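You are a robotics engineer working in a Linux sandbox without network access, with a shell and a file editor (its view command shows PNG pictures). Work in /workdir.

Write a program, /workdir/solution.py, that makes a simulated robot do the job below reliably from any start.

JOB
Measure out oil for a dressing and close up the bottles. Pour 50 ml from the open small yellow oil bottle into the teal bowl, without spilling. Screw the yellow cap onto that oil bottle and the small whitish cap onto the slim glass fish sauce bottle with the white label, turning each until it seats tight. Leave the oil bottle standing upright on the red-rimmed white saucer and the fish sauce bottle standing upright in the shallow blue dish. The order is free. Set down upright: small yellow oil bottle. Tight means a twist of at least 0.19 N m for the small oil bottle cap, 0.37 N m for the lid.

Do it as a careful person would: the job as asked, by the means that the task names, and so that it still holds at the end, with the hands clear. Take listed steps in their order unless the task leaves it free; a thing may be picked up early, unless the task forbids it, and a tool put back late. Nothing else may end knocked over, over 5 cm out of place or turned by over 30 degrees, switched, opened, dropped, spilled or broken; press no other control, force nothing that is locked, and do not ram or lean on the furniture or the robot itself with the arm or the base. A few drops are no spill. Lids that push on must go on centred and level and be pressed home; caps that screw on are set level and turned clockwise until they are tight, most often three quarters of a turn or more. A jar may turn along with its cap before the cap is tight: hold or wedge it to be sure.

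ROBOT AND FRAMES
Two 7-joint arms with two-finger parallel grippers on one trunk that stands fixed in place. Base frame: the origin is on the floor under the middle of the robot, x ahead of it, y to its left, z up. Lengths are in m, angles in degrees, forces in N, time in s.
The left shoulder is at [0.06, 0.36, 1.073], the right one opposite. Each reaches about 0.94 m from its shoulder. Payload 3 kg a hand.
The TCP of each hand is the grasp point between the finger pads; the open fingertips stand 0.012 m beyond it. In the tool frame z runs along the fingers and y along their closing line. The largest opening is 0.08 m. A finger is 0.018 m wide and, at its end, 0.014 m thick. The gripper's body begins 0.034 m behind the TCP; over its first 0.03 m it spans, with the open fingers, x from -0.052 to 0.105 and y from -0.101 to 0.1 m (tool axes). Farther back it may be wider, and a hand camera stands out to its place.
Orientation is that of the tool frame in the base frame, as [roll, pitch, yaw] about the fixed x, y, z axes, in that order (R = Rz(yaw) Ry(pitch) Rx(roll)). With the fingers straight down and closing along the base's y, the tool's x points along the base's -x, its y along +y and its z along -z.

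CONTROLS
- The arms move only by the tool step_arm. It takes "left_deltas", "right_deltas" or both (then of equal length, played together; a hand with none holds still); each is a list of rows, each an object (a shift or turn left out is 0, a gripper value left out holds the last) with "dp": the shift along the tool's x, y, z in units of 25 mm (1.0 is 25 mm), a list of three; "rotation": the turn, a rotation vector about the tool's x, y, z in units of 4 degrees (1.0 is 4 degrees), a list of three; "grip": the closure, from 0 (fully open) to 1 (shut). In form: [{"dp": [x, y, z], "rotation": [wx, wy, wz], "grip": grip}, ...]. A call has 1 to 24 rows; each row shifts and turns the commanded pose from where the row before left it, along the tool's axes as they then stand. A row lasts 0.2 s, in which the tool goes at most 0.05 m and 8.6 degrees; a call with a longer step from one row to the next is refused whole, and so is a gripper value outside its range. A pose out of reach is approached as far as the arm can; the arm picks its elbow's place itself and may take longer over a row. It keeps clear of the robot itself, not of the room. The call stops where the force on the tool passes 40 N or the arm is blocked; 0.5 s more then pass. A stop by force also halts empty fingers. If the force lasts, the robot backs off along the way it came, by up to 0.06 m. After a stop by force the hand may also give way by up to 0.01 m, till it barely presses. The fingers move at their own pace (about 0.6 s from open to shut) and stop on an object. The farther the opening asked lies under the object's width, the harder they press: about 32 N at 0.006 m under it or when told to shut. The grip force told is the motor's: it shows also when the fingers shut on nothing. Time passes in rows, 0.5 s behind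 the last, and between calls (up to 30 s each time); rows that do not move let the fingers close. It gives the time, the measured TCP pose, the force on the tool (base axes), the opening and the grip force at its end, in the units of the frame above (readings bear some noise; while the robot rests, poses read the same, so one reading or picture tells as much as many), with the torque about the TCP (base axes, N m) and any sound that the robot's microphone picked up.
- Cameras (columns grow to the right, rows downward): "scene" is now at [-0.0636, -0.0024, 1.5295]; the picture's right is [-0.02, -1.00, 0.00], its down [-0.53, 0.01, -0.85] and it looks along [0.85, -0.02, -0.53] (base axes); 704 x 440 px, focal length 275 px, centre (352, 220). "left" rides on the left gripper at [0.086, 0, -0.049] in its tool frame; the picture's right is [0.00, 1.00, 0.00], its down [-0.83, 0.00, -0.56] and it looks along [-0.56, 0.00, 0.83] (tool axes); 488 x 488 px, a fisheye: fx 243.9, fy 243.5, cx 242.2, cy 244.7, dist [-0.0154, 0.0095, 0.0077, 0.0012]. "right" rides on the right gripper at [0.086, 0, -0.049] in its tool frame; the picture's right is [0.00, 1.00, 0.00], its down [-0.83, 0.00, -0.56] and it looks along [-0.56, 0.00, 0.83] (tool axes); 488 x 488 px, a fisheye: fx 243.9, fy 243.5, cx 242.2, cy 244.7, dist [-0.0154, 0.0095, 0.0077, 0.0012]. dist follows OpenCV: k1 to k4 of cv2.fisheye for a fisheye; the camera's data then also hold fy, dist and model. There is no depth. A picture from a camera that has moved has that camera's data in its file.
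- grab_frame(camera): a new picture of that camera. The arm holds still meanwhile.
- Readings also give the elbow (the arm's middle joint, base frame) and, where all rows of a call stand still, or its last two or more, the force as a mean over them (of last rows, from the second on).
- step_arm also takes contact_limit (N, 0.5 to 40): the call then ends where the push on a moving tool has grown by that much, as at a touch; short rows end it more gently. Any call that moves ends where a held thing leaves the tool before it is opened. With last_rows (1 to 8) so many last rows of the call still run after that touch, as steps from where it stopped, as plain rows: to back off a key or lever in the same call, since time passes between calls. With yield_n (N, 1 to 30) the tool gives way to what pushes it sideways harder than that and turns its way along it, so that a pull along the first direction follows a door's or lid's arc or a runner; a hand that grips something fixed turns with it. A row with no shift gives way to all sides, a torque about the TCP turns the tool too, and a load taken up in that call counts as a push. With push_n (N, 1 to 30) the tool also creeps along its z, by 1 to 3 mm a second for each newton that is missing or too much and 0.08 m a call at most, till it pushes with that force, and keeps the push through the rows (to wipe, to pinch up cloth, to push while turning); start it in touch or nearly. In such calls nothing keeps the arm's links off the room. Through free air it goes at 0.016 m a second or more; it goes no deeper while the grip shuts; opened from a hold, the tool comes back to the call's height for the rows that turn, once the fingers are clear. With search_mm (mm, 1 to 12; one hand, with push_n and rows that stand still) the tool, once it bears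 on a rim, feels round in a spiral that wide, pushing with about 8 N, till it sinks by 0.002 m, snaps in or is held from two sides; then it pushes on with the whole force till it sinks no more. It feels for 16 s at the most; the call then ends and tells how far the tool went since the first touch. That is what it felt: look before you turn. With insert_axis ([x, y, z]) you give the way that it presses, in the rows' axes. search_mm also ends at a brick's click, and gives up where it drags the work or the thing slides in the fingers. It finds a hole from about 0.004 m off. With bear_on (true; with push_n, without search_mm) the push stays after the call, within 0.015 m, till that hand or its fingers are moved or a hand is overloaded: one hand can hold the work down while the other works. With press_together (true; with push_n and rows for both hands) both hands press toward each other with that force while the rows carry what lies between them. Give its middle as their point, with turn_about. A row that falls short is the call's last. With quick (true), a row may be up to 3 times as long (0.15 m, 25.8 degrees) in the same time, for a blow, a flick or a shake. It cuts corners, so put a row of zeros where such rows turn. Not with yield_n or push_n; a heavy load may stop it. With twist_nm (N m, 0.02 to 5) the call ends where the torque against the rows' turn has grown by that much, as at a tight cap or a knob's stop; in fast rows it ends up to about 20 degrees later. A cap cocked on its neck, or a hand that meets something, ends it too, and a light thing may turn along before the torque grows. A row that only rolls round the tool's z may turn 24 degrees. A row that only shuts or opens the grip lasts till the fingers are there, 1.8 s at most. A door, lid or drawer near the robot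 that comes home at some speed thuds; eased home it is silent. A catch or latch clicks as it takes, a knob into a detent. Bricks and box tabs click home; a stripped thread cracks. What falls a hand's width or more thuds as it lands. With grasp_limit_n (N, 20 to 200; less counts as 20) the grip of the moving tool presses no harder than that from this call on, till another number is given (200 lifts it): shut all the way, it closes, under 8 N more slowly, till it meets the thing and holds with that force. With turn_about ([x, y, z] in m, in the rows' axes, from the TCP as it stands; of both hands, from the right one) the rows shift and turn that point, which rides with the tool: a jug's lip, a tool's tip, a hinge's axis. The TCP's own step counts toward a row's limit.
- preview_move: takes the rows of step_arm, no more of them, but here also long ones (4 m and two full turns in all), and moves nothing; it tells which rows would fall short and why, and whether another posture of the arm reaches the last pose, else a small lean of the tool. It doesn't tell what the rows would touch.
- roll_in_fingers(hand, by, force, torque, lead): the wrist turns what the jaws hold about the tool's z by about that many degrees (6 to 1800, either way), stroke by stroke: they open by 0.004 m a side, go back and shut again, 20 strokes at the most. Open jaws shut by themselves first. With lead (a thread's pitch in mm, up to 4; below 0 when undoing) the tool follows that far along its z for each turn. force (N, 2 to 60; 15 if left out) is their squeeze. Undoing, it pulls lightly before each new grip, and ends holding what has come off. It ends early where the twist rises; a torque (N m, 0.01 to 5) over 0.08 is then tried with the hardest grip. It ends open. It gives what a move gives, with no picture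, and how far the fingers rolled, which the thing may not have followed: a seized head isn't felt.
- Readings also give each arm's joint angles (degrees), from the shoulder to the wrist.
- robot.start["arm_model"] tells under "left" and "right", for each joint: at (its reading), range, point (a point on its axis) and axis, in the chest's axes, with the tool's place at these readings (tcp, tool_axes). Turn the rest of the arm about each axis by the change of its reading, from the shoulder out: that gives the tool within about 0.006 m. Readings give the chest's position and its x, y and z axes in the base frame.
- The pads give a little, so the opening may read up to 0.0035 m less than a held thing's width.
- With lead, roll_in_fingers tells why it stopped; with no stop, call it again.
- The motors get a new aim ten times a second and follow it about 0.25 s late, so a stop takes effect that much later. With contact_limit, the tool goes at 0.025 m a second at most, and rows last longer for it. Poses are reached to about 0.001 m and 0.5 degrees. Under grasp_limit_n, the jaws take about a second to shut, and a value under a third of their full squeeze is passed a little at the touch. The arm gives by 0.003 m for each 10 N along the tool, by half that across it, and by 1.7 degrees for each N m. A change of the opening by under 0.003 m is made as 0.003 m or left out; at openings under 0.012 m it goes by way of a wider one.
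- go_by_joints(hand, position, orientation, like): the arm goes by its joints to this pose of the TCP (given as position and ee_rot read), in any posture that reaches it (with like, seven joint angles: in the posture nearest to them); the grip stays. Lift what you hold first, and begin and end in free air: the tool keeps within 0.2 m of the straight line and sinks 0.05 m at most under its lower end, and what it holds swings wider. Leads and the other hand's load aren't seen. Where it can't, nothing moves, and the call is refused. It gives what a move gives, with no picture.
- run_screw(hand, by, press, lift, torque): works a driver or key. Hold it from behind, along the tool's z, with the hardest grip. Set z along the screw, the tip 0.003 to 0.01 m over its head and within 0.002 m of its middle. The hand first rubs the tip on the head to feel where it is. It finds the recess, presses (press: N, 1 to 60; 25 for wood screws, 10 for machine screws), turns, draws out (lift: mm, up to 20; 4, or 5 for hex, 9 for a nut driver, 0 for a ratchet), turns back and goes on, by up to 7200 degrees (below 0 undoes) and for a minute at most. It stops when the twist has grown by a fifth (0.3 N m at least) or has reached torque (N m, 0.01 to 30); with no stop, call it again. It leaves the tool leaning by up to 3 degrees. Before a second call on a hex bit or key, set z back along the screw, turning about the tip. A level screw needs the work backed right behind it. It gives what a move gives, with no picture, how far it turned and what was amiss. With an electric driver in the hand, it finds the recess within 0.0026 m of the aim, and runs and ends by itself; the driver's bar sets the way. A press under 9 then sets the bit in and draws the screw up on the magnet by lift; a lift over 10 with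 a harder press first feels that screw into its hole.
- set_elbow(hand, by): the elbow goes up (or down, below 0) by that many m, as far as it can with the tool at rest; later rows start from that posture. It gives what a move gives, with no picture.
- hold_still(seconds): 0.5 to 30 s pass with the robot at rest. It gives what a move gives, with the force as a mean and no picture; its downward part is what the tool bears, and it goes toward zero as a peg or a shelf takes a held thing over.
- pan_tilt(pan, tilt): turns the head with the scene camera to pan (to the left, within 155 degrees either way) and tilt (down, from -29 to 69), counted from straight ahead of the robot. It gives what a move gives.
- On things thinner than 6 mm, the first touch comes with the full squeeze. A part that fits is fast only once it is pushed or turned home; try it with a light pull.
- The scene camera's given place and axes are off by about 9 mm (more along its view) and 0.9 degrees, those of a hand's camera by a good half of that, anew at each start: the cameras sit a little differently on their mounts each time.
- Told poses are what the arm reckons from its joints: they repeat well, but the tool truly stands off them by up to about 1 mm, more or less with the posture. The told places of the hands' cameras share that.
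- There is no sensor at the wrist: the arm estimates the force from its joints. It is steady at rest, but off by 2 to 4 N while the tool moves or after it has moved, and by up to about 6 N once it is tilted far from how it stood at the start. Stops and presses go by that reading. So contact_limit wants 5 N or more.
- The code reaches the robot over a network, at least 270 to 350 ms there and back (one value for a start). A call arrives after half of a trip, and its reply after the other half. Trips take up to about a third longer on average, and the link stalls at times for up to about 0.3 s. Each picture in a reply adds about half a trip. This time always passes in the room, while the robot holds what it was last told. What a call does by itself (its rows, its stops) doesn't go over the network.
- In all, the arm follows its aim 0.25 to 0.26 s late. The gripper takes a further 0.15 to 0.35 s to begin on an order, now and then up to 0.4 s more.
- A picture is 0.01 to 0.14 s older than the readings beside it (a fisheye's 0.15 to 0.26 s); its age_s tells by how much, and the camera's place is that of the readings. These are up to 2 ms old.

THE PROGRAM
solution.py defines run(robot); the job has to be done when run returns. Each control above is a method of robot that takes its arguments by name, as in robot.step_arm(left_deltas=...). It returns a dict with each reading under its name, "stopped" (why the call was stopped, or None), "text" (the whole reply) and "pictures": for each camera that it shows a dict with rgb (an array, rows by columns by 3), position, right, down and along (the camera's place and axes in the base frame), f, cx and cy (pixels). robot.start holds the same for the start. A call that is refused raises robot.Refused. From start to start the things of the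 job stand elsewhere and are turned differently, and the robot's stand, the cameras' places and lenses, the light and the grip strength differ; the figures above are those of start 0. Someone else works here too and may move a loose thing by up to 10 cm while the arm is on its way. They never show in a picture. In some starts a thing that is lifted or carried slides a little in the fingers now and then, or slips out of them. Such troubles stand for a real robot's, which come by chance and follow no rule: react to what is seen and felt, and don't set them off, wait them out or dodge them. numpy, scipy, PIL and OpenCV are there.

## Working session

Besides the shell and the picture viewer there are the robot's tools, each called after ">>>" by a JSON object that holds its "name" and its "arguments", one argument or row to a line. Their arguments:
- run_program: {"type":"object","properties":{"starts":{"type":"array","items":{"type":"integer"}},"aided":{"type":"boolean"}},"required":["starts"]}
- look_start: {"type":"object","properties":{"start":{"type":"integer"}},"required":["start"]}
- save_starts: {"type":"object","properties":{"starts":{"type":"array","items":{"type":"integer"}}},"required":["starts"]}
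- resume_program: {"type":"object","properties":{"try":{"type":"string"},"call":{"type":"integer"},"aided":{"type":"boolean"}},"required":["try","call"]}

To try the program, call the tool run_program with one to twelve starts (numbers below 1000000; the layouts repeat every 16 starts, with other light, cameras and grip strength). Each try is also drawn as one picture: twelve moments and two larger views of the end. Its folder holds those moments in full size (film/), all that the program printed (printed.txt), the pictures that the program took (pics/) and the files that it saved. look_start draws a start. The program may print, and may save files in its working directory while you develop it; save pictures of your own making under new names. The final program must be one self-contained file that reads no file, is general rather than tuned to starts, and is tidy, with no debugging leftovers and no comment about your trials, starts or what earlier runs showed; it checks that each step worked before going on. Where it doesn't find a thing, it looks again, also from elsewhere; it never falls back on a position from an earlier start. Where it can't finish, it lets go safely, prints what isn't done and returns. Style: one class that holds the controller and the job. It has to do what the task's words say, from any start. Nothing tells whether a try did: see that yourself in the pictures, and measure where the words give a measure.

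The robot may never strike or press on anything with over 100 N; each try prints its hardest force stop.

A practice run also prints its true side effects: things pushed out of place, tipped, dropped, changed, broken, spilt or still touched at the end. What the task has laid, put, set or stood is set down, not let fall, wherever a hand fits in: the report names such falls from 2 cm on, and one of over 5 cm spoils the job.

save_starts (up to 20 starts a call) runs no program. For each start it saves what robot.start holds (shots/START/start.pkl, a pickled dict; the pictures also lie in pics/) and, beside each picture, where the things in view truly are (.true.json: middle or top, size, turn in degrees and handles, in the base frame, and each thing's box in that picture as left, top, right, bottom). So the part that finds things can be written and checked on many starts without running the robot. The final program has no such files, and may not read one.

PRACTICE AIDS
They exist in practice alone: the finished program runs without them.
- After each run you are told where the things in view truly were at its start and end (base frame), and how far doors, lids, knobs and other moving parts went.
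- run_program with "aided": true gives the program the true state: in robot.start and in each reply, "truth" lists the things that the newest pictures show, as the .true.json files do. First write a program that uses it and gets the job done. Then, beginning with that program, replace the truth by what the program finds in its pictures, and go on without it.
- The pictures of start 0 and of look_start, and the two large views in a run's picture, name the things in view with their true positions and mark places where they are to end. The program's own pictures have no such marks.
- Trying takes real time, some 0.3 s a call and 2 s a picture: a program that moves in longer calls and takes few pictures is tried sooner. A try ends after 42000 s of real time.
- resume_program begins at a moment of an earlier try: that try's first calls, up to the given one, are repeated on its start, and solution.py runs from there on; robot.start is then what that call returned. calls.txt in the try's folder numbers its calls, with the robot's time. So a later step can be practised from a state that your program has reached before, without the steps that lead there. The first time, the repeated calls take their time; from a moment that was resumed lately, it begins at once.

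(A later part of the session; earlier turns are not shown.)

View /tmp/m.png

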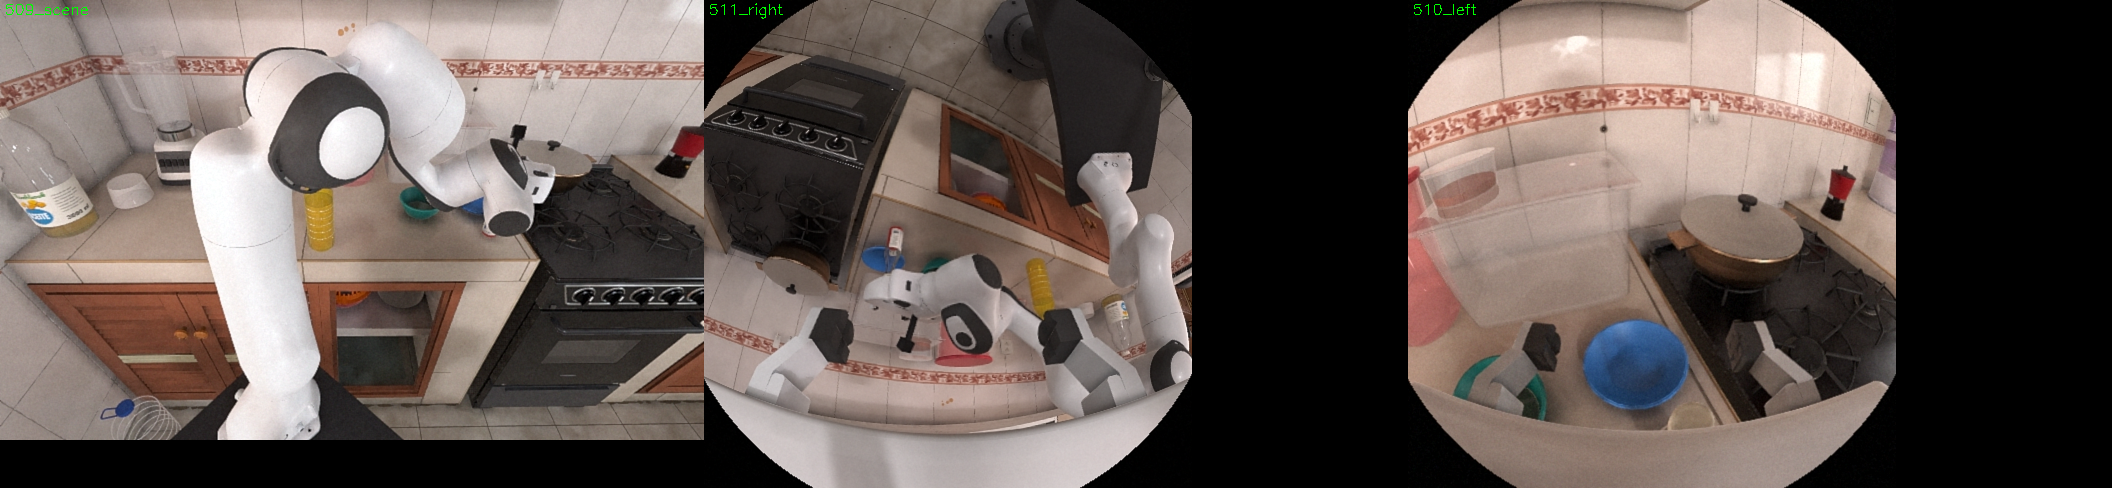

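```bash
cd /workdir; cat build.sh; wc -l src/*; cat src/f_job.py
```

```text
#!/bin/bash
cd /workdir; python - "$1" <<'P'
import glob,sys
out=''
for f in sorted(glob.glob('src/[a-z]_*.py')):
    t=open(f).read().strip('\n'); out+=('' if not out else '\n' if t.startswith('    ') else '\n\n')+t+'\n'
if sys.argv[1]=='dev': out+=open('dev/tail.py').read()
open('solution.py','w').write(out)
P
python -m pyflakes solution.py 2>/dev/null; python -c "import solution" && wc -l solution.py
  185 src/a_geom.py
   52 src/b_fit.py
  253 src/c_find.py
   92 src/d_oil.py
  117 src/e_arm.py
  333 src/f_job.py
  173 src/g_ctl.py
  174 src/h_look.py
  368 src/i_steps.py
 1747 total
# ---------------------------------------------------------------- the job

class Job:
    """Measures out the oil, caps both bottles and stands them on their dishes.

    Every step starts and ends with both hands empty and at rest. A step that meets trouble raises
    RuntimeError, lets go on its way out, and is planned anew after a fresh look round.
    """

    def __init__(self, robot):
        self.robot = robot
        self.state = dict(robot.start)
        self.arms = {hand: arm_model(robot.start, hand) for hand in HANDS}
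        pictures = robot.start["pictures"]
        self.casts = {camera: colour_cast(raw) for camera, raw in pictures.items()}
        self.offsets = {hand: camera_offset(pictures[hand], self.opening(hand))[0] for hand in HANDS}
        self.scene_turn = np.zeros(3)            # how far the scene camera's axes are off
        self.inward, self.edge = None, None      # the worktop's front edge
        self.rests = {}                          # each arm's joint angles at rest
        self.ways_out = {}                       # for each hand at work, the poses that lead it clear
        self.holding = dict.fromkeys(HANDS)
        self.places = {}                         # the foot of each thing on the worktop
        self.missing = set(SHAPES)               # things that have to be looked for everywhere
        self.moves = Counter()                   # how often each thing seemed to have been moved
        self.fallen = set()                      # things that have slipped out of a hand
        self.overturned = set()                  # caps that lie hollow side up
        self.caps_on = set()                     # bottles that wear their cap, tight or not
        self.tries = Counter()                   # how many steps were spent on each part of the job
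        self.entry = None                        # the hand and the posture of the last swing
        self.failed_entries = []                 # those after which a step met trouble
        self.bumps = 0                           # how often a move through free air was stopped
        self.at_hand = None                      # the part that the last step was for
        self.poured, self.dips = 0.0, 0
        self.before_dip = None                   # the oil's volume before a dip that is not yet measured
        self.to_do = [("pour", "oil"), ("cap", "oil"), ("stand", "oil"), ("cap", "sauce"), ("stand", "sauce")]

    # ------------------------------------------------------------ planning
    # A rating tells how much room a motion leaves, to things and to the joints' limits:
    # 1 and more is ample, 0 and less is none.

    def depth(self, place):
        """How far a place lies behind the worktop's front edge."""
        return place @ self.inward - self.edge

    def but(self, *names):
        return {name: place for name, place in self.places.items() if name not in names}

    def resting_balls(self, hand):
        return arm_balls(self.arms[hand], self.rests[hand][None])[0]

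    def posture(self, hand, kind, pose):
        """Joint angles for a pose, in the kind of posture that the given ones have."""
        return inverse(self.arms[hand], kind[None], pose[0][None], pose[1][None], 25, 0.0)[0][0]

    def choose_rests(self):
        """Rest postures: high before the worktop, well apart, the cameras facing the things."""
        middle = np.mean(list(self.places.values()), 0)
        for hand, arm in self.arms.items():
            position = at_height(arm["point"][1] + 0.4 * towards(heading_of(self.inward) + 8 * SIDE[hand]), HOVER + 0.03)
            tool = down_axes(heading_of(middle - position), 18)
            self.rests[hand] = inverse(arm, DOWN_POSTURE[None], position[None], tool[None], 40, 0.0)[0][0]

    def room(self, balls, places):
        """Least distance from each row of balls to the things and to what stands behind, beside and over them."""
        saucer = self.places["saucer"]
        where = np.stack([self.depth(balls[..., :3]), (balls[..., :3] - saucer) @ np.cross(UP, self.inward),
                          balls[..., 2] - COUNTER], -1)
        blocks = [([FREE_DEPTH, -9, 0], [9, -0.125, 0.29]),
                  ([max(FREE_DEPTH, self.depth(saucer) + 0.1), -0.125, 0], [9, 9, 0.29]),
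                  ([FREE_DEPTH + 0.03, 0.125, 0], [9, 9, 0.42]),
                  ([0.21, 0.22, 0], [9, 9, 0.12]),
                  ([0.04, 0.31, 0], [9, 9, 0.35]),
                  ([0.28, -9, 0.53], [9, 9, 9])]
        apart = [np.linalg.norm(where - np.clip(where, low, high), axis=-1) for low, high in blocks]
        return np.minimum((np.min(apart, 0) - balls[..., 3]).min(1), room_to_things(balls, places))

    def rate_postures(self, hand, angles, places, others=None):
        balls = arm_balls(self.arms[hand], angles)
        others = np.vstack([TRUNK_BALLS, self.resting_balls(OTHER[hand]) if others is None else others])
        body = balls[:, 4:]
        above = np.hypot(np.minimum(self.depth(body[..., :3]) + 0.02, 0), np.maximum(body[..., 2] - COUNTER, 0))
        return np.min([self.room(balls, places) / 0.03, room_to_balls(balls, others) / 0.04,
                       ((above - body[..., 3]).min(1) - 0.004) / 0.006], 0)

    def rate(self, hand, angles, paths, places, others=None, load=None, onto=None, fresh=False):
        """Ratings of paths that are followed from the given joint angles, and the angles at their ends.

        A load is a carried bottle, which may come near the thing named by onto. With fresh, the
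        angles only suggest the kind of posture for the first pose.
        """
        ratings = np.full(len(paths), 1.6)
        angles = np.array(np.broadcast_to(angles, (len(paths), 7)))
        for k in range(len(paths[0]) if paths else 0):
            live = np.flatnonzero(ratings > 0)
            if not len(live):
                break
            tcp, tool = (np.array([paths[i][k][part] for i in live]) for part in (0, 1))
            steps, swivel = (25, 0.0) if fresh and k == 0 else (8, 1.0)
            angles[live], margin = inverse(self.arms[hand], angles[live], tcp, tool, steps, swivel)
            found = [ratings[live], (margin - 4) / 16, self.rate_postures(hand, angles[live], places, others)]
            if load:
                around = {name: place for name, place in places.items() if name != onto}
                found.append(self.room(carried(bottle_balls(load), tcp, tool), around) / 0.015)
            ratings[live] = np.min(found, 0)
        return ratings, angles

    def rate_swing(self, hand, angles, places, others=None):
        """Ratings of the ways by joints between these angles and the rest posture; low where they have often led to trouble."""
        postures = [angles + share * (self.rests[hand] - angles) for share in (0.15, 0.3, 0.5, 0.7, 0.85)]
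        failures = sum(abs(angles - posture).max(1) < 14 for arm, posture in self.failed_entries if arm == hand)
        ratings = np.min([self.rate_postures(hand, posture, places, others) for posture in postures], 0) - 0.5
        return np.minimum(ratings, 2.0 * 0.45 ** failures)

    def side_way(self, hand, foot, heading, height):
        """The way out of a side grip: back, up, and toward the worktop's edge."""
        position, tool = side_pose(foot, heading, height, STAND_OFF)
        above = at_height(position, HOVER)
        front = above - self.inward * max(min(self.depth(above) - 0.05, gap(above, self.arms[hand]["point"][1]) - 0.52), 0)
        way = [position, at_height(position, COUNTER + LOOK_AT), at_height(0.8 * above + 0.2 * front, HOVER - 0.16),
               at_height((above + front) / 2, HOVER - 0.07), front]
        return [(position, tool) for position in way]

    def rate_side_ways(self, hand, angles, foot, headings, height, places, others=None, fresh=False):
        """Ratings of the ways from side grips to rest, and the joint angles at the grips and high up."""
        grips = [side_pose(foot, heading, height) for heading in headings]
        at_grip, low = self.rate(hand, angles, [[grip] for grip in grips], places, others, fresh=fresh)
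        ways = [self.side_way(hand, foot, heading, height) for heading in headings]
        on_way, high = self.rate(hand, low, ways, places)
        return np.min([at_grip, on_way, self.rate_swing(hand, high, places)], 0), low, high

    def side_grips(self, hand, foot, height, places, others=None):
        """The ways to grip a bottle from the side, best first."""
        headings = np.repeat(heading_of(self.inward) + np.arange(-100, 101, 10), len(SIDE_POSTURES))
        seeds = np.tile(SIDE_POSTURES, (len(headings) // len(SIDE_POSTURES), 1))
        ratings, low, high = self.rate_side_ways(hand, seeds, foot, headings, height, places, others, fresh=True)
        return [dict(rating=ratings[i], hand=hand, heading=headings[i], height=height, angles=low[i], high=high[i])
                for i in np.argsort(-ratings) if ratings[i] > 0]

    def routes(self, start, end, lift):
        """Ways for a hand with a bottle from one pose to over another, each with what speaks against it."""
        for rise, bend, cost in ((lift, 0, 0), (lift, 0.07, 0.15), (0.095, 0, 0.3), (0.095, 0.1, 0.4), (0.21, 0, 0.7)):
            z = max(start[0][2] + rise, end[0][2])
            middle = between(start, end, 2)[0]
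            middle = middle[0] - bend * self.inward, middle[1]
            yield [(at_height(position, z), tool) for position, tool in (start, middle, end)], cost

    def plan_carry(self, name, target, onto=None):
        """The best way to carry a bottle to a place with one hand."""
        source, places, height, best = self.places[name], self.but(name), CARRY_AT[name], NO_PLAN
        for hand in HANDS:
            ends = self.side_grips(hand, target, height, places)[:8]
            grips = self.side_grips(hand, source, height, places)[:8] if ends else []
            options = [dict(grip, route=route, end=end["heading"], cost=cost + abs(end["heading"] - grip["heading"]) / 400)
                       for grip in grips for end in ends if grip["angles"][4] * end["angles"][4] > 0
                       for route, cost in self.routes(side_pose(source, grip["heading"], height),
                                                      side_pose(target, end["heading"], height), LIFT[name])]
            if options:
                ratings, angles = self.rate(hand, [o["angles"] for o in options],
                                            [spaced(o["route"], 4) for o in options], places, load=name, onto=onto)
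                leaving, _, highs = self.rate_side_ways(hand, angles, target, [o["end"] for o in options], height, places)
                options = [dict(option, end_high=high) for option, high in zip(options, highs)]
                best = best_of([best] + rated(options, ratings, leaving))
        return dict(best, step=self.carry, name=name, target=target, onto=onto)

    def plan_pour(self):
        """The best way to take the oil bottle and tilt it over the bowl."""
        source, places, bowl, options = self.places["oil"], self.but("oil"), self.places["bowl"], []
        for hand in HANDS:
            grips = self.side_grips(hand, source, CARRY_AT["oil"], places)[:8]
            tilts = [dict(facing=facing, direction=facing + skew, angles=seed, rating=9, cost=abs(abs(skew) - 35) / 100)
                     for facing in heading_of(self.inward) + np.arange(-90, 91, 10) for skew in (-48, -35, -22, 22, 35, 48)
                     for seed in SIDE_POSTURES if any(seed[4] * grip["angles"][4] > 0 for grip in grips)]

            def rate_tilting(options, angles, fresh):
                paths = [[pouring_pose(bowl, o["facing"], o["direction"], tilt) for tilt in (0, 20, 35, 50, 63, 76, 89)]
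                         for o in options]
                return self.rate(hand, angles, paths, places, load="oil", onto="bowl", fresh=fresh)[0]

            if not tilts:
                continue
            tilts = sorted(rated(tilts, rate_tilting(tilts, [t["angles"] for t in tilts], True)), key=worth)[-14:]
            pairs = [dict(grip, facing=tilt["facing"], direction=tilt["direction"], route=route,
                          cost=tilt["cost"] + cost + gap(route[0][0], route[-1][0]) + abs(tilt["facing"] - grip["heading"]) / 400)
                     for grip in grips for tilt in tilts if grip["angles"][4] * tilt["angles"][4] > 0
                     for route, cost in self.routes(side_pose(source, grip["heading"], grip["height"]),
                                                    pouring_pose(bowl, tilt["facing"], tilt["direction"], 0), LIFT["oil"])]
            ratings, angles = self.rate(hand, [p["angles"] for p in pairs], [spaced(p["route"], 3) for p in pairs],
                                        places, load="oil")
            options += rated(pairs, ratings, rate_tilting(pairs, angles, False))
        return dict(best_of(options), step=self.pour, name="oil")

    def top_way(self, hand, position, tool):
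        """The way out of a grip from above: up, and on toward the shoulder as far as the reach demands."""
        shoulder, way = self.arms[hand]["point"][1], []
        for z, stretch in ((position[2] + 0.03, 9), (max(position[2] + 0.04, COUNTER + 0.13), 0.71), (COUNTER + 0.31, 0.7)):
            reach = np.sqrt(stretch ** 2 - (z + 0.207 - shoulder[2]) ** 2) + 0.088
            way.append((at_height(shoulder + (position - shoulder) * min(1, reach / gap(position, shoulder)), z), tool))
        return way

    def own_heading(self, hand, place):
        return heading_of(place - self.arms[hand]["point"][1])

    def screwing_pose(self, hand, name, foot, roll, rise=0.0):
        """Pose of a hand whose cap is so high over a bottle's mouth, rolled clockwise from where it is wound back."""
        return (foot + (HEIGHT[name] + CAP_GRIP + rise) * UP,
                down_axes(self.own_heading(hand, foot) + WOUND_BACK[hand] - roll))

    def cap_way(self, hand, cap, heading, target):
        """The way of a cap, from where a hand with this heading has gripped it to over a place."""
        end = self.own_heading(hand, target) + WOUND_BACK[hand] - 90
        up = self.top_way(hand, self.places[cap] + CAP_GRIP * UP, down_axes(heading))
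        down = self.top_way(hand, target + CAP_GRIP * UP, down_axes(end))[::-1]
        return up + [(up[-1][0] + share * (down[0][0] - up[-1][0]), down_axes(heading + share * (end - heading)))
                     for share in (0.33, 0.67)] + down

    def plan_pick(self, hand, cap, target, places, others=None):
        """The best way to pick up a cap and take it to a spot, or with a quarter turn that centres it to over a bottle."""
        source, to_bottle = self.places[cap], target[2] > COUNTER + 0.1
        headings, rolls = self.own_heading(hand, source) + np.arange(-105, 196, 15), (0, 30, 60, 90) if to_bottle else (0,)
        paths = [[(source + CAP_GRIP * UP, down_axes(heading - roll)) for roll in rolls] for heading in headings]
        ways_down = [self.top_way(hand, *path[0])[::-1] for path in paths]
        on_top, angles = self.rate(hand, DOWN_POSTURE, [way[:1] for way in ways_down], places, others, fresh=True)
        ways_on = [self.cap_way(hand, cap, heading - rolls[-1], target) for heading in headings]
        ways_on = [on[:-2] if to_bottle else on + [(target + CAP_GRIP * UP, on[-1][1])] for on in ways_on]
        paths = [down[1:] + path + ([] if target is source else on) for down, path, on in zip(ways_down, paths, ways_on)]
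        options = [dict(rating=9.0, heading=heading, cost=(headings[-1] - heading) / 1500) for heading in headings]
        return best_of(rated(options, on_top, self.rate_swing(hand, angles, places, others),
                             self.rate(hand, angles, paths, places, others)[0]))

    def free_spots(self, name):
        """Places near the front of the worktop where a thing can stand with room around it."""
        along = np.cross(UP, self.inward)
        spots = [(self.edge + depth) * self.inward + side * along + COUNTER * UP
                 for depth in np.arange(RADIUS[name] + 0.025, 0.2, 0.03)
                 for side in np.arange(self.places["dish"] @ along - 0.02, self.places["saucer"] @ along, 0.03)]
        return [spot for spot in spots
                if all(gap(spot, place) > RADIUS[name] + RADIUS[other] + 0.025 for other, place in self.but(name).items())]

    def plan_capping(self, name):
        """The best grips for holding a bottle and screwing its cap on, or the carry to a spot that suits both arms better."""
        here, places, best, options = self.places[name], self.but(name), NO_PLAN, []
        spots = [here] + self.free_spots(name)
        for hand in HANDS:
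            paths = [self.top_way(hand, *self.screwing_pose(hand, name, spot, 90, -SEATED))[::-1]
                     + [self.screwing_pose(hand, name, spot, roll, -SEATED) for roll in (45, 0, 60, 120, 180, 240)]
                     for spot in spots]
            ratings, angles = self.rate(hand, DOWN_POSTURE, paths, places, TRUNK_BALLS, fresh=True)
            options += [dict(rating=rating, hand=hand, spot=spot, arm=arm_balls(self.arms[hand], a[None])[0, WRIST_BALLS:],
                             cost=0.0 if spot is here else 0.3 + gap(spot, here) / 2)
                        for rating, spot, a in zip(ratings, spots, angles)]
        for option in sorted(options, key=lambda o: o["cost"] - min(o["rating"], 1)):
            hand, holder, spot = option["hand"], OTHER[option["hand"]], option["spot"]

            def still_best(plan):
                option["rating"] = min(option["rating"], plan["rating"], 1.1)
                return option["rating"] > 0 and worth(option) > worth(best) + 0.05

            def pick_past(others):
                if CAP[name] not in places:
                    return dict(rating=9.0, cost=0.0)
                return self.plan_pick(hand, CAP[name], seat(name, spot), self.but(CAP[name]) | {name: spot}, others)

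            grips = self.side_grips(holder, spot, HOLD_AT[name], places, option["arm"])[:5] if still_best(option) else []
            if not grips or not still_best(grips[0]) or not still_best(pick_past(TRUNK_BALLS)):
                continue
            picks = [pick_past(arm_balls(self.arms[holder], grip["angles"][None])[0]) for grip in grips]
            pick = best_of([dict(pick, grip=grip, rating=min(pick["rating"], grip["rating"]))
                            for pick, grip in zip(picks, grips)])
            if not still_best(pick):
                continue
            plan = dict(pick, step=self.cap, name=name, hand=hand) if spot is here else self.plan_carry(name, spot)
            if still_best(plan):
                best = dict(plan, rating=option["rating"], cost=option["cost"])
        return best

    def plan_move(self, thing, spot):
        """The best way to take a bottle or a cap to a free spot."""
        if thing in CAP:
            return self.plan_carry(thing, spot)
        picks = [dict(self.plan_pick(hand, thing, spot, self.but(thing)), hand=hand) for hand in HANDS]
        return dict(best_of(picks), step=self.shift_cap, name=thing, target=spot)

    def plan_turning(self, cap):
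        """The best way to pick up an overturned cap with one hand and lay it down with the other."""
        here, places, best = self.places[cap], self.but(cap), NO_PLAN

        def reach(hand, spot):
            return dict(self.supposing(cap, spot, partial(self.plan_pick, hand, cap, spot, places)), hand=hand, spot=spot)

        for hand in HANDS:
            pick = reach(hand, here)
            for spot in [here] + sorted(self.free_spots(cap), key=partial(gap, here)):
                option = dict(pick, rating=min(pick["rating"], 0.8), cost=gap(here, spot))
                if worth(option) > worth(best) + 0.05:
                    end = reach(OTHER[hand], spot)
                    best = best_of([best] + rated([dict(option, end=end)], [end["rating"]]))
        return dict(best, step=self.turn_cap_over, name=cap)

    def supposing(self, thing, spot, planner):
        """The plan that a planner would come to if a thing stood at a spot, or were gone (None)."""
        places, self.places = self.places, self.but(thing) | ({} if spot is None else {thing: spot})
        plan = planner()
        self.places = places
        return plan

    def roomy_spots(self, thing):
        """A few free spots, well apart, that are farthest from the other things."""
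        spots = []
        for spot in sorted(self.free_spots(thing), key=lambda spot: gap(spot, self.places[thing]) / 5
                           - min(0.14, *(gap(spot, place) - RADIUS[other] for other, place in self.but(thing).items()))):
            if all(gap(spot, other) > 0.07 for other in spots + [self.places[thing]]):
                spots.append(spot)
        return spots[:8]

    def plan_clearing(self, planner, name, floor, further=True):
        """A move of a bottle or a cap after which a planner rates its step with the named thing over floor.

        With further, it may also be a move that only makes way for such a move.
        """
        best = dict(NO_PLAN, rating=floor)
        loose = {*CAP, *CAP.values()} & set(self.but(*self.missing))
        for thing in sorted(loose, key=lambda thing: (not thing.startswith(name), thing)):
            needed = thing in (name, *planner.args[:1])
            at_most = 0.7 if needed else min(0.7, self.supposing(thing, None, planner)["rating"] - 0.1)
            for spot in self.roomy_spots(thing) if (thing, planner.func) != (name, self.plan_capping) else []:
                onward = self.supposing(thing, spot, planner)["rating"] if best["rating"] < at_most else 0
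                if onward > best["rating"] + 0.05:
                    mover = partial(self.plan_move, thing, spot)
                    move = mover()
                    if further and move["rating"] < 0.35:
                        move = self.plan_clearing(mover, thing, max(move["rating"] + 0.2, 0), False) or move
                    best = max(best, dict(move, rating=min(move["rating"], onward)), key=lambda plan: plan["rating"])
        return best if "step" in best else None
```

```bash
cd /workdir; cat src/i_steps.py
```

```text
    # ------------------------------------------------------------ bottles

    def approach(self, name, grip):
        """Brings level fingers down before a thing, watching all the way, and finds its exact place."""
        hand = grip["hand"]
        self.swing(hand, grip["high"])
        self.ways_out[hand] = self.side_way(hand, self.places[name], grip["heading"], grip["height"])
        for pose in self.ways_out[hand][-2:0:-1]:
            self.watch()
            self.move(hand, [pose])
        self.watch()
        pic = self.locate(hand, name)
        self.ways_out[hand] = self.side_way(hand, self.places[name], grip["heading"], grip["height"])
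        return pic

    def take(self, name, grip):
        """Grips the bottle before a hand from the side."""
        hand, heading, height = grip["hand"], grip["heading"], grip["height"]
        self.move(hand, [side_pose(self.places[name], heading, LOOK_AT if name == "sauce" else height, 0.05)], 0.02)
        self.locate(hand, name)
        self.move(hand, [side_pose(self.places[name], heading, height, back) for back in (0.045, 0.003)], 0.015)
        self.grip(hand, name, height)

    def set_down(self, name, grip, foot, heading):
        """Lowers a bottle till it stands at a place, lets go and draws back."""
        hand, height = grip["hand"], grip["height"]
        position, tool = side_pose(foot, heading, height)
        self.move(hand, [(at_height(position, self.pose(hand)[0][2] - 0.004), tool)], 0.015)
        reached = self.lower(hand, position[2] - 0.005, 7)
        self.places[name] = foot
        self.ways_out[hand] = self.side_way(hand, foot, heading, reached - foot[2])
        self.open(hand)
        self.move(hand, [side_pose(foot, heading, reached - foot[2], 0.05)], 0.015)

    def put_back(self, name, grip, way):
        """Takes a bottle that is still held back along its way, and sets it down where it was taken."""
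        if self.holding[grip["hand"]]:
            self.move_back(grip["hand"], way, 0.02)
            self.set_down(name, grip, self.places[name], grip["heading"])

    def lifted_route(self, plan):
        """A plan's route, starting right over where the hand has gripped."""
        position, tool = self.pose(plan["hand"])
        return [(at_height(position, plan["route"][0][0][2]), tool)] + plan["route"][1:]

    def convey(self, name, plan, stretches):
        """Moves a bottle along stretches of a way, checking on the other things and on its lie in the fingers after each."""
        hand = plan["hand"]

        def lie():
            foot, axis, share = oil_bottle_in_hand(in_tool_frame(self.view(hand), self.offsets[hand]), plan["height"])
            return foot + 0.17 * axis, share

        gripped, clear = lie() if name == "oil" else (None, 0.0)
        for stretch in stretches:
            self.move(hand, stretch, 0.02)
            self.watch()
            if clear > 0.35:
                shoulder, share = lie()
                slide, _, lean = abs(shoulder - gripped)
                if share < 0.45 * clear or slide > 0.01 or lean > 0.005:
                    raise RuntimeError("the oil bottle slid in the fingers")

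    def carry(self, name, plan):
        """Carries a bottle to a free spot or onto its dish."""
        hand, target, onto = plan["hand"], plan["target"], plan["onto"]
        if onto:
            self.approach(onto, dict(plan, heading=plan["end"], high=plan["end_high"]))
            self.withdraw()
            target = self.places[onto] + DISH_BOTTOM * UP
        self.approach(name, plan)
        self.take(name, plan)
        route = self.lifted_route(plan)
        try:
            self.convey(name, plan, [[pose] for pose in route])
        except RuntimeError:
            self.put_back(name, plan, route)
            raise
        if ("stand", name) not in self.to_do:
            self.to_do.append(("stand", name))
        self.set_down(name, plan, target, plan["end"])
        self.move(hand, self.ways_out[hand][:2])
        pic = self.locate(hand, name)
        if onto:
            middle, share = fit_place(without(pic, standing_balls(name, target)), onto, self.places[onto])
            if share < 0.25 or gap(middle, self.places[name]) > SHAPES[onto][1][0] - SHAPES[name][1][0] + 0.002:
                raise RuntimeError(f"the {TITLE[name]} doesn't stand in the middle of the {onto}")
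            self.to_do.remove(("stand", name))

    # ------------------------------------------------------------ pouring

    def steady(self, plan):
        """Holds the standing oil bottle for a while, in case it rocks and the oil sloshes."""
        self.take("oil", plan)
        self.call("hold_still", seconds=6)
        self.open(plan["hand"])

    def read_level(self, plan, height):
        """The oil's level in the standing bottle; a faint one has to show alike from a second height."""
        faint = 0.0
        for rise in (0.0, 0.02):
            self.move(plan["hand"], [side_pose(self.places["oil"], plan["heading"], height + rise, 0.045)], 0.02)
            level, contrast = oil_level(self.locate(plan["hand"], "oil"), self.places["oil"])
            if contrast > 0.04 or contrast > 0.015 and abs(level - faint) < 0.0008:
                return level
            faint = level
        self.steady(plan)
        raise RuntimeError("the oil's level can't be read")

    def gauge(self, plan, height):
        """Reads the oil's volume in the standing bottle, and books what the last dip let out."""
        volume = oil_volume(self.read_level(plan, height))
        if self.before_dip:
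            self.poured, self.before_dip = self.poured + self.before_dip - volume, None
        return volume

    def dip(self, plan, volume, amount):
        """Takes the oil bottle, tilts it over the bowl for as long as an amount needs, and puts it back."""
        hand, tilts = plan["hand"], dip_tilts(volume, amount)
        tilted = partial(pouring_pose, self.places["bowl"], plan["facing"], plan["direction"])
        self.take("oil", plan)
        route = self.lifted_route(plan)
        leaning = [tilted(tilt) for tilt in np.linspace(0, tilts[0], 17)]
        try:
            self.convey("oil", plan, [route[:1], route[1:] + leaning[:1], leaning[1:]])
            self.before_dip, self.dips = volume, self.dips + 1
            stopped = self.follow(hand, [tilted(tilt) for tilt in tilts[1:]])
            if stopped:
                raise RuntimeError(f"the pouring was stopped: {stopped}")
        finally:
            self.put_back("oil", plan, route + leaning)

    def pour(self, name, plan):
        """Pours in dips of shrinking size, reading the bottle's level after each."""
        level, _ = oil_level(self.approach(name, plan), self.places[name])
        height = np.clip(level - 0.046, 0.09, LOOK_AT + 0.01)
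        while True:
            volume = self.gauge(plan, height)
            lacking = WANTED - self.poured
            if lacking < 2.5:
                break
            if self.dips >= 10:
                raise RuntimeError("the oil doesn't run as it should")
            self.dip(plan, volume, 0.6 * lacking + 0.2)
        self.to_do.remove(("pour", name))

    # ------------------------------------------------------------ caps

    def hover(self, hand, place, heading):
        """Takes a hand to the top of its way down to a place on the worktop. Returns that way."""
        way = self.top_way(hand, place + CAP_GRIP * UP, down_axes(heading))
        self.swing(hand, self.posture(hand, DOWN_POSTURE, way[-1]))
        self.ways_out[hand] = way
        return way[::-1]

    def pick_cap(self, cap, hand, heading):
        """Grips a cap from above, if it lies the way up that the plan took it to."""
        way = self.hover(hand, self.places[cap], heading)
        self.watch()
        self.move(hand, way[1:2])
        self.watch()
        self.locate(hand, cap)
        self.move(hand, [(self.places[cap] + (CAP_GRIP + 0.03) * UP, down_axes(heading))])
        pic = self.locate(hand, cap)
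        if (hollowness(pic, cap, self.places[cap]) > 0.2) != (cap in self.overturned):
            self.overturned ^= {cap}
            raise RuntimeError(f"the {cap} lies the other way up")
        self.grip_cap(cap, hand, heading, 0.02)

    def grip_cap(self, cap, hand, heading, play):
        """Brings the fingers round a cap on the worktop, with so much play, and shuts them."""
        self.open(hand, 2 * RADIUS[cap] + play)
        self.move(hand, [(self.places[cap] + CAP_GRIP * UP, down_axes(heading))], 0.015)
        self.ways_out[hand] = self.top_way(hand, *self.pose(hand))
        self.grip(hand, cap)

    def shift_cap(self, cap, plan):
        """Takes a cap out of the way, to a free spot."""
        hand = plan["hand"]
        self.pick_cap(cap, hand, plan["heading"])
        way = self.cap_way(hand, cap, plan["heading"], plan["target"])
        try:
            self.move(hand, way, 0.03)
        except RuntimeError:
            if self.holding[hand]:
                self.move_back(hand, way, 0.03)
            raise
        finally:
            self.lay_down(cap, hand)

    def lay_down(self, cap, hand):
        """Lowers a cap that is still held onto the worktop."""
        if self.holding[hand]:
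            self.lower(hand, COUNTER + CAP_GRIP - 0.002, 6)
            self.places[cap] = at_height(self.pose(hand)[0], COUNTER)
            self.ways_out[hand] = self.top_way(hand, *self.pose(hand))

    def hand_over(self, cap, giver, taker):
        """Passes a cap from hand to hand, which turns it over: the fingers point at each other, crosswise."""
        def meeting(hand, back):
            tool = side_axes(-90 * SIDE[hand]) @ turn([0, 0, 90 * (hand == "left")])
            return MEETING - (CAP_GRIP - HEIGHT[cap] / 2 + back) * tool[:, 2], tool

        for hand in (taker, giver):
            self.swing(hand, self.posture(hand, SIDE_POSTURES[0], meeting(hand, 0.08)))
            self.ways_out[hand] = [meeting(hand, 0.08)]
        self.open(taker, 2 * RADIUS[cap] + 0.02)
        slide = cap_slide(in_tool_frame(self.view(giver), self.offsets[giver]), cap)
        self.move(giver, [meeting(giver, max(slide, 0))], 0.02)
        self.move(taker, [meeting(taker, 0)], 0.012)
        self.grip(taker, cap)
        self.open(giver, 2 * RADIUS[cap] + 0.02)
        self.overturned ^= {cap}

    def turn_cap_over(self, cap, plan):
        """Picks up an overturned cap and hands it over; the hand that has it in the end lays it down."""
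        giver = plan["hand"]
        self.pick_cap(cap, giver, plan["heading"])
        try:
            self.retire(giver)
            self.hand_over(cap, giver, OTHER[giver])
        finally:
            for reach in (plan, plan["end"]):
                hand = reach["hand"]
                if self.holding[hand]:
                    self.retire(OTHER[hand])
                    self.retire(hand)
                    self.move(hand, self.hover(hand, reach["spot"], reach["heading"]), 0.03)
                    self.lay_down(cap, hand)

    def seat_cap(self, name, hand):
        """Sights the bottle's mouth from two sides and lowers the cap over it, feeling for it if need be."""
        def rim_at(rise, pic):
            slide = cap_slide(in_tool_frame(pic, self.offsets[hand]), CAP[name])
            return self.screwing_pose(hand, name, self.places[name], 0, rise + max(slide, 0))

        for roll in (90, 0):
            self.move(hand, [self.screwing_pose(hand, name, self.places[name], roll, 0.022)])
            pic = self.view(hand)
            self.places[name] = self.places[name] + neck_shift(pic, name, self.places[name])
        self.move(hand, [rim_at(0.008, pic)], 0.01)
        if self.lower(hand, rim_at(-SEATED - 0.003, pic)[0][2], 6) > rim_at(-0.005, pic)[0][2]:
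            self.step(hand, [{}] * 3, push_n=8, search_mm=6)
            if self.pose(hand)[0][2] > rim_at(-0.005, self.view(hand))[0][2]:
                raise RuntimeError(f"the {CAP[name]} didn't go over the bottle's mouth")
        self.check_hold(hand)

    def put_cap_on(self, name, plan):
        """Centres a cap in the fingers by a second grip, and brings it onto its bottle; if that fails, back to where it lay."""
        hand, cap = plan["hand"], CAP[name]
        self.pick_cap(cap, hand, plan["heading"])
        self.grip_cap(cap, hand, plan["heading"] - 90, 0.014)
        way = self.cap_way(hand, cap, plan["heading"] - 90, seat(name, self.places[name]))
        try:
            self.move(hand, way, 0.03)
            self.seat_cap(name, hand)
        except RuntimeError:
            if self.holding[hand]:
                position, tool = self.pose(hand)
                self.move(hand, [(position + 0.02 * UP, tool)])
                self.move_back(hand, way + [self.screwing_pose(hand, name, self.places[name], 0, 0.022)], 0.03)
                self.lay_down(cap, hand)
            raise
        del self.places[cap]
        self.caps_on.add(name)

    def tighten(self, name, hand):
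        """Turns a cap in strokes till it twice resists a good deal more than the twist that counts as tight."""
        rolled = turned = 0.0

        def regrip(roll):
            self.ways_out[hand] = self.top_way(hand, *self.pose(hand))
            self.open(hand, 2 * RADIUS[CAP[name]] + 0.011)
            self.roll(hand, roll - rolled, 20)
            self.ways_out[hand] = self.top_way(hand, *self.pose(hand))
            self.move(hand, [self.screwing_pose(hand, name, self.places[name], roll, -SEATED)])
            self.grip(hand, CAP[name])

        resisted = False
        for _ in range(8):
            regrip(0)
            stroke = dict(angle=70, step=5) if resisted else dict(angle=230, step=9.6, push_n=8)
            rolled, stopped = self.roll(hand, **stroke, twist_nm=TIGHT[name] + (0.12 if turned < 450 else 0.03))
            self.ways_out[hand] = self.top_way(hand, *self.pose(hand))
            turned += rolled
            before, resisted = resisted, "torque" in (stopped or "")
            if before and resisted and rolled < 30:
                if turned > 140:
                    return
                regrip(200)                      # fast so soon, it is cocked: undo it and start again
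                rolled = 200 + self.roll(hand, -200, 9.6)[0]
                turned, resisted = 0.0, False
        raise RuntimeError(f"the {CAP[name]} doesn't get tight")

    def cap(self, name, plan):
        """Holds a bottle with one hand and screws its cap on with the other."""
        hand = plan["hand"]
        self.approach(name, plan["grip"])
        self.take(name, plan["grip"])
        if name in self.caps_on:
            pose = self.screwing_pose(hand, name, self.places[name], 0, -SEATED)
            way = self.top_way(hand, *pose)
            self.ways_out[hand] = way
            self.open(hand, 2 * RADIUS[CAP[name]] + 0.011)
            self.move(hand, way[::-1] + [pose])
        else:
            self.put_cap_on(name, plan)
        self.tighten(name, hand)
        self.to_do.remove(("cap", name))

    # ------------------------------------------------------------ the whole job

    def due(self):
        """For each bottle's next part of the job, if its things have been found, the planner."""
        planners = {}
        for name, cap in CAP.items():
            part = next((part for part in self.to_do if part[1] == name), None)
            if part and self.tries[part] < 12:
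                needed, planner = {
                    "pour": ("bowl", partial(self.plan_pour)),
                    "cap": (cap, partial(self.plan_turning, cap) if cap in self.overturned else partial(self.plan_capping, name)),
                    "stand": (STAND[name], partial(self.plan_carry, name, self.places.get(STAND[name]), STAND[name]))}[part[0]]
                if not {*CAP, needed, "saucer"} & self.missing:
                    planners[part] = planner
        return planners

    def next_step(self):
        """The plan for a step that is due and has room, or for one that makes room."""
        planners = sorted(self.due().items(), key=lambda item: item[0] != self.at_hand)
        best = dict(rating=0.0)
        for part, planner in planners:
            best = max(best, dict(planner(), part=part), key=lambda plan: plan["rating"])
            if best["rating"] > (0.35 if part == self.at_hand else 0.7):
                break
        floor = 1.7 * best["rating"]
        for part, planner in planners:
            plan = floor < 0.6 and self.tries[part] < 8 and self.plan_clearing(planner, part[1], floor)
            if plan:
                best, floor = dict(plan, part=part), plan["rating"]
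        if "step" not in best:
            raise RuntimeError(f"not found: {', '.join(sorted(self.missing))}" if self.missing else "no way to go on")
        self.at_hand = best["part"]
        self.tries[self.at_hand] += 1
        return best

    def run(self):
        idle = 0
        while idle < 3:
            idle, self.entry = idle + 1, None
            try:
                self.withdraw()
                if not self.to_do or self.bumps > 2:
                    break
                self.survey()
                plan = self.next_step()
                idle = 0
                plan["step"](plan["name"], plan)
            except RuntimeError as trouble:
                print(f"Trouble: {trouble}.")
                self.failed_entries += [self.entry] if self.entry else []
        print(f"About {self.poured:.0f} ml of oil are in the bowl.")
        for job, name in self.to_do:
            print("Not done:", {"pour": "pouring the oil", "cap": f"screwing the cap tight on the {TITLE[name]}",
                                "stand": f"standing the {TITLE[name]} on the {STAND[name]}"}[job])


def run(robot):
    Job(robot).run()
```

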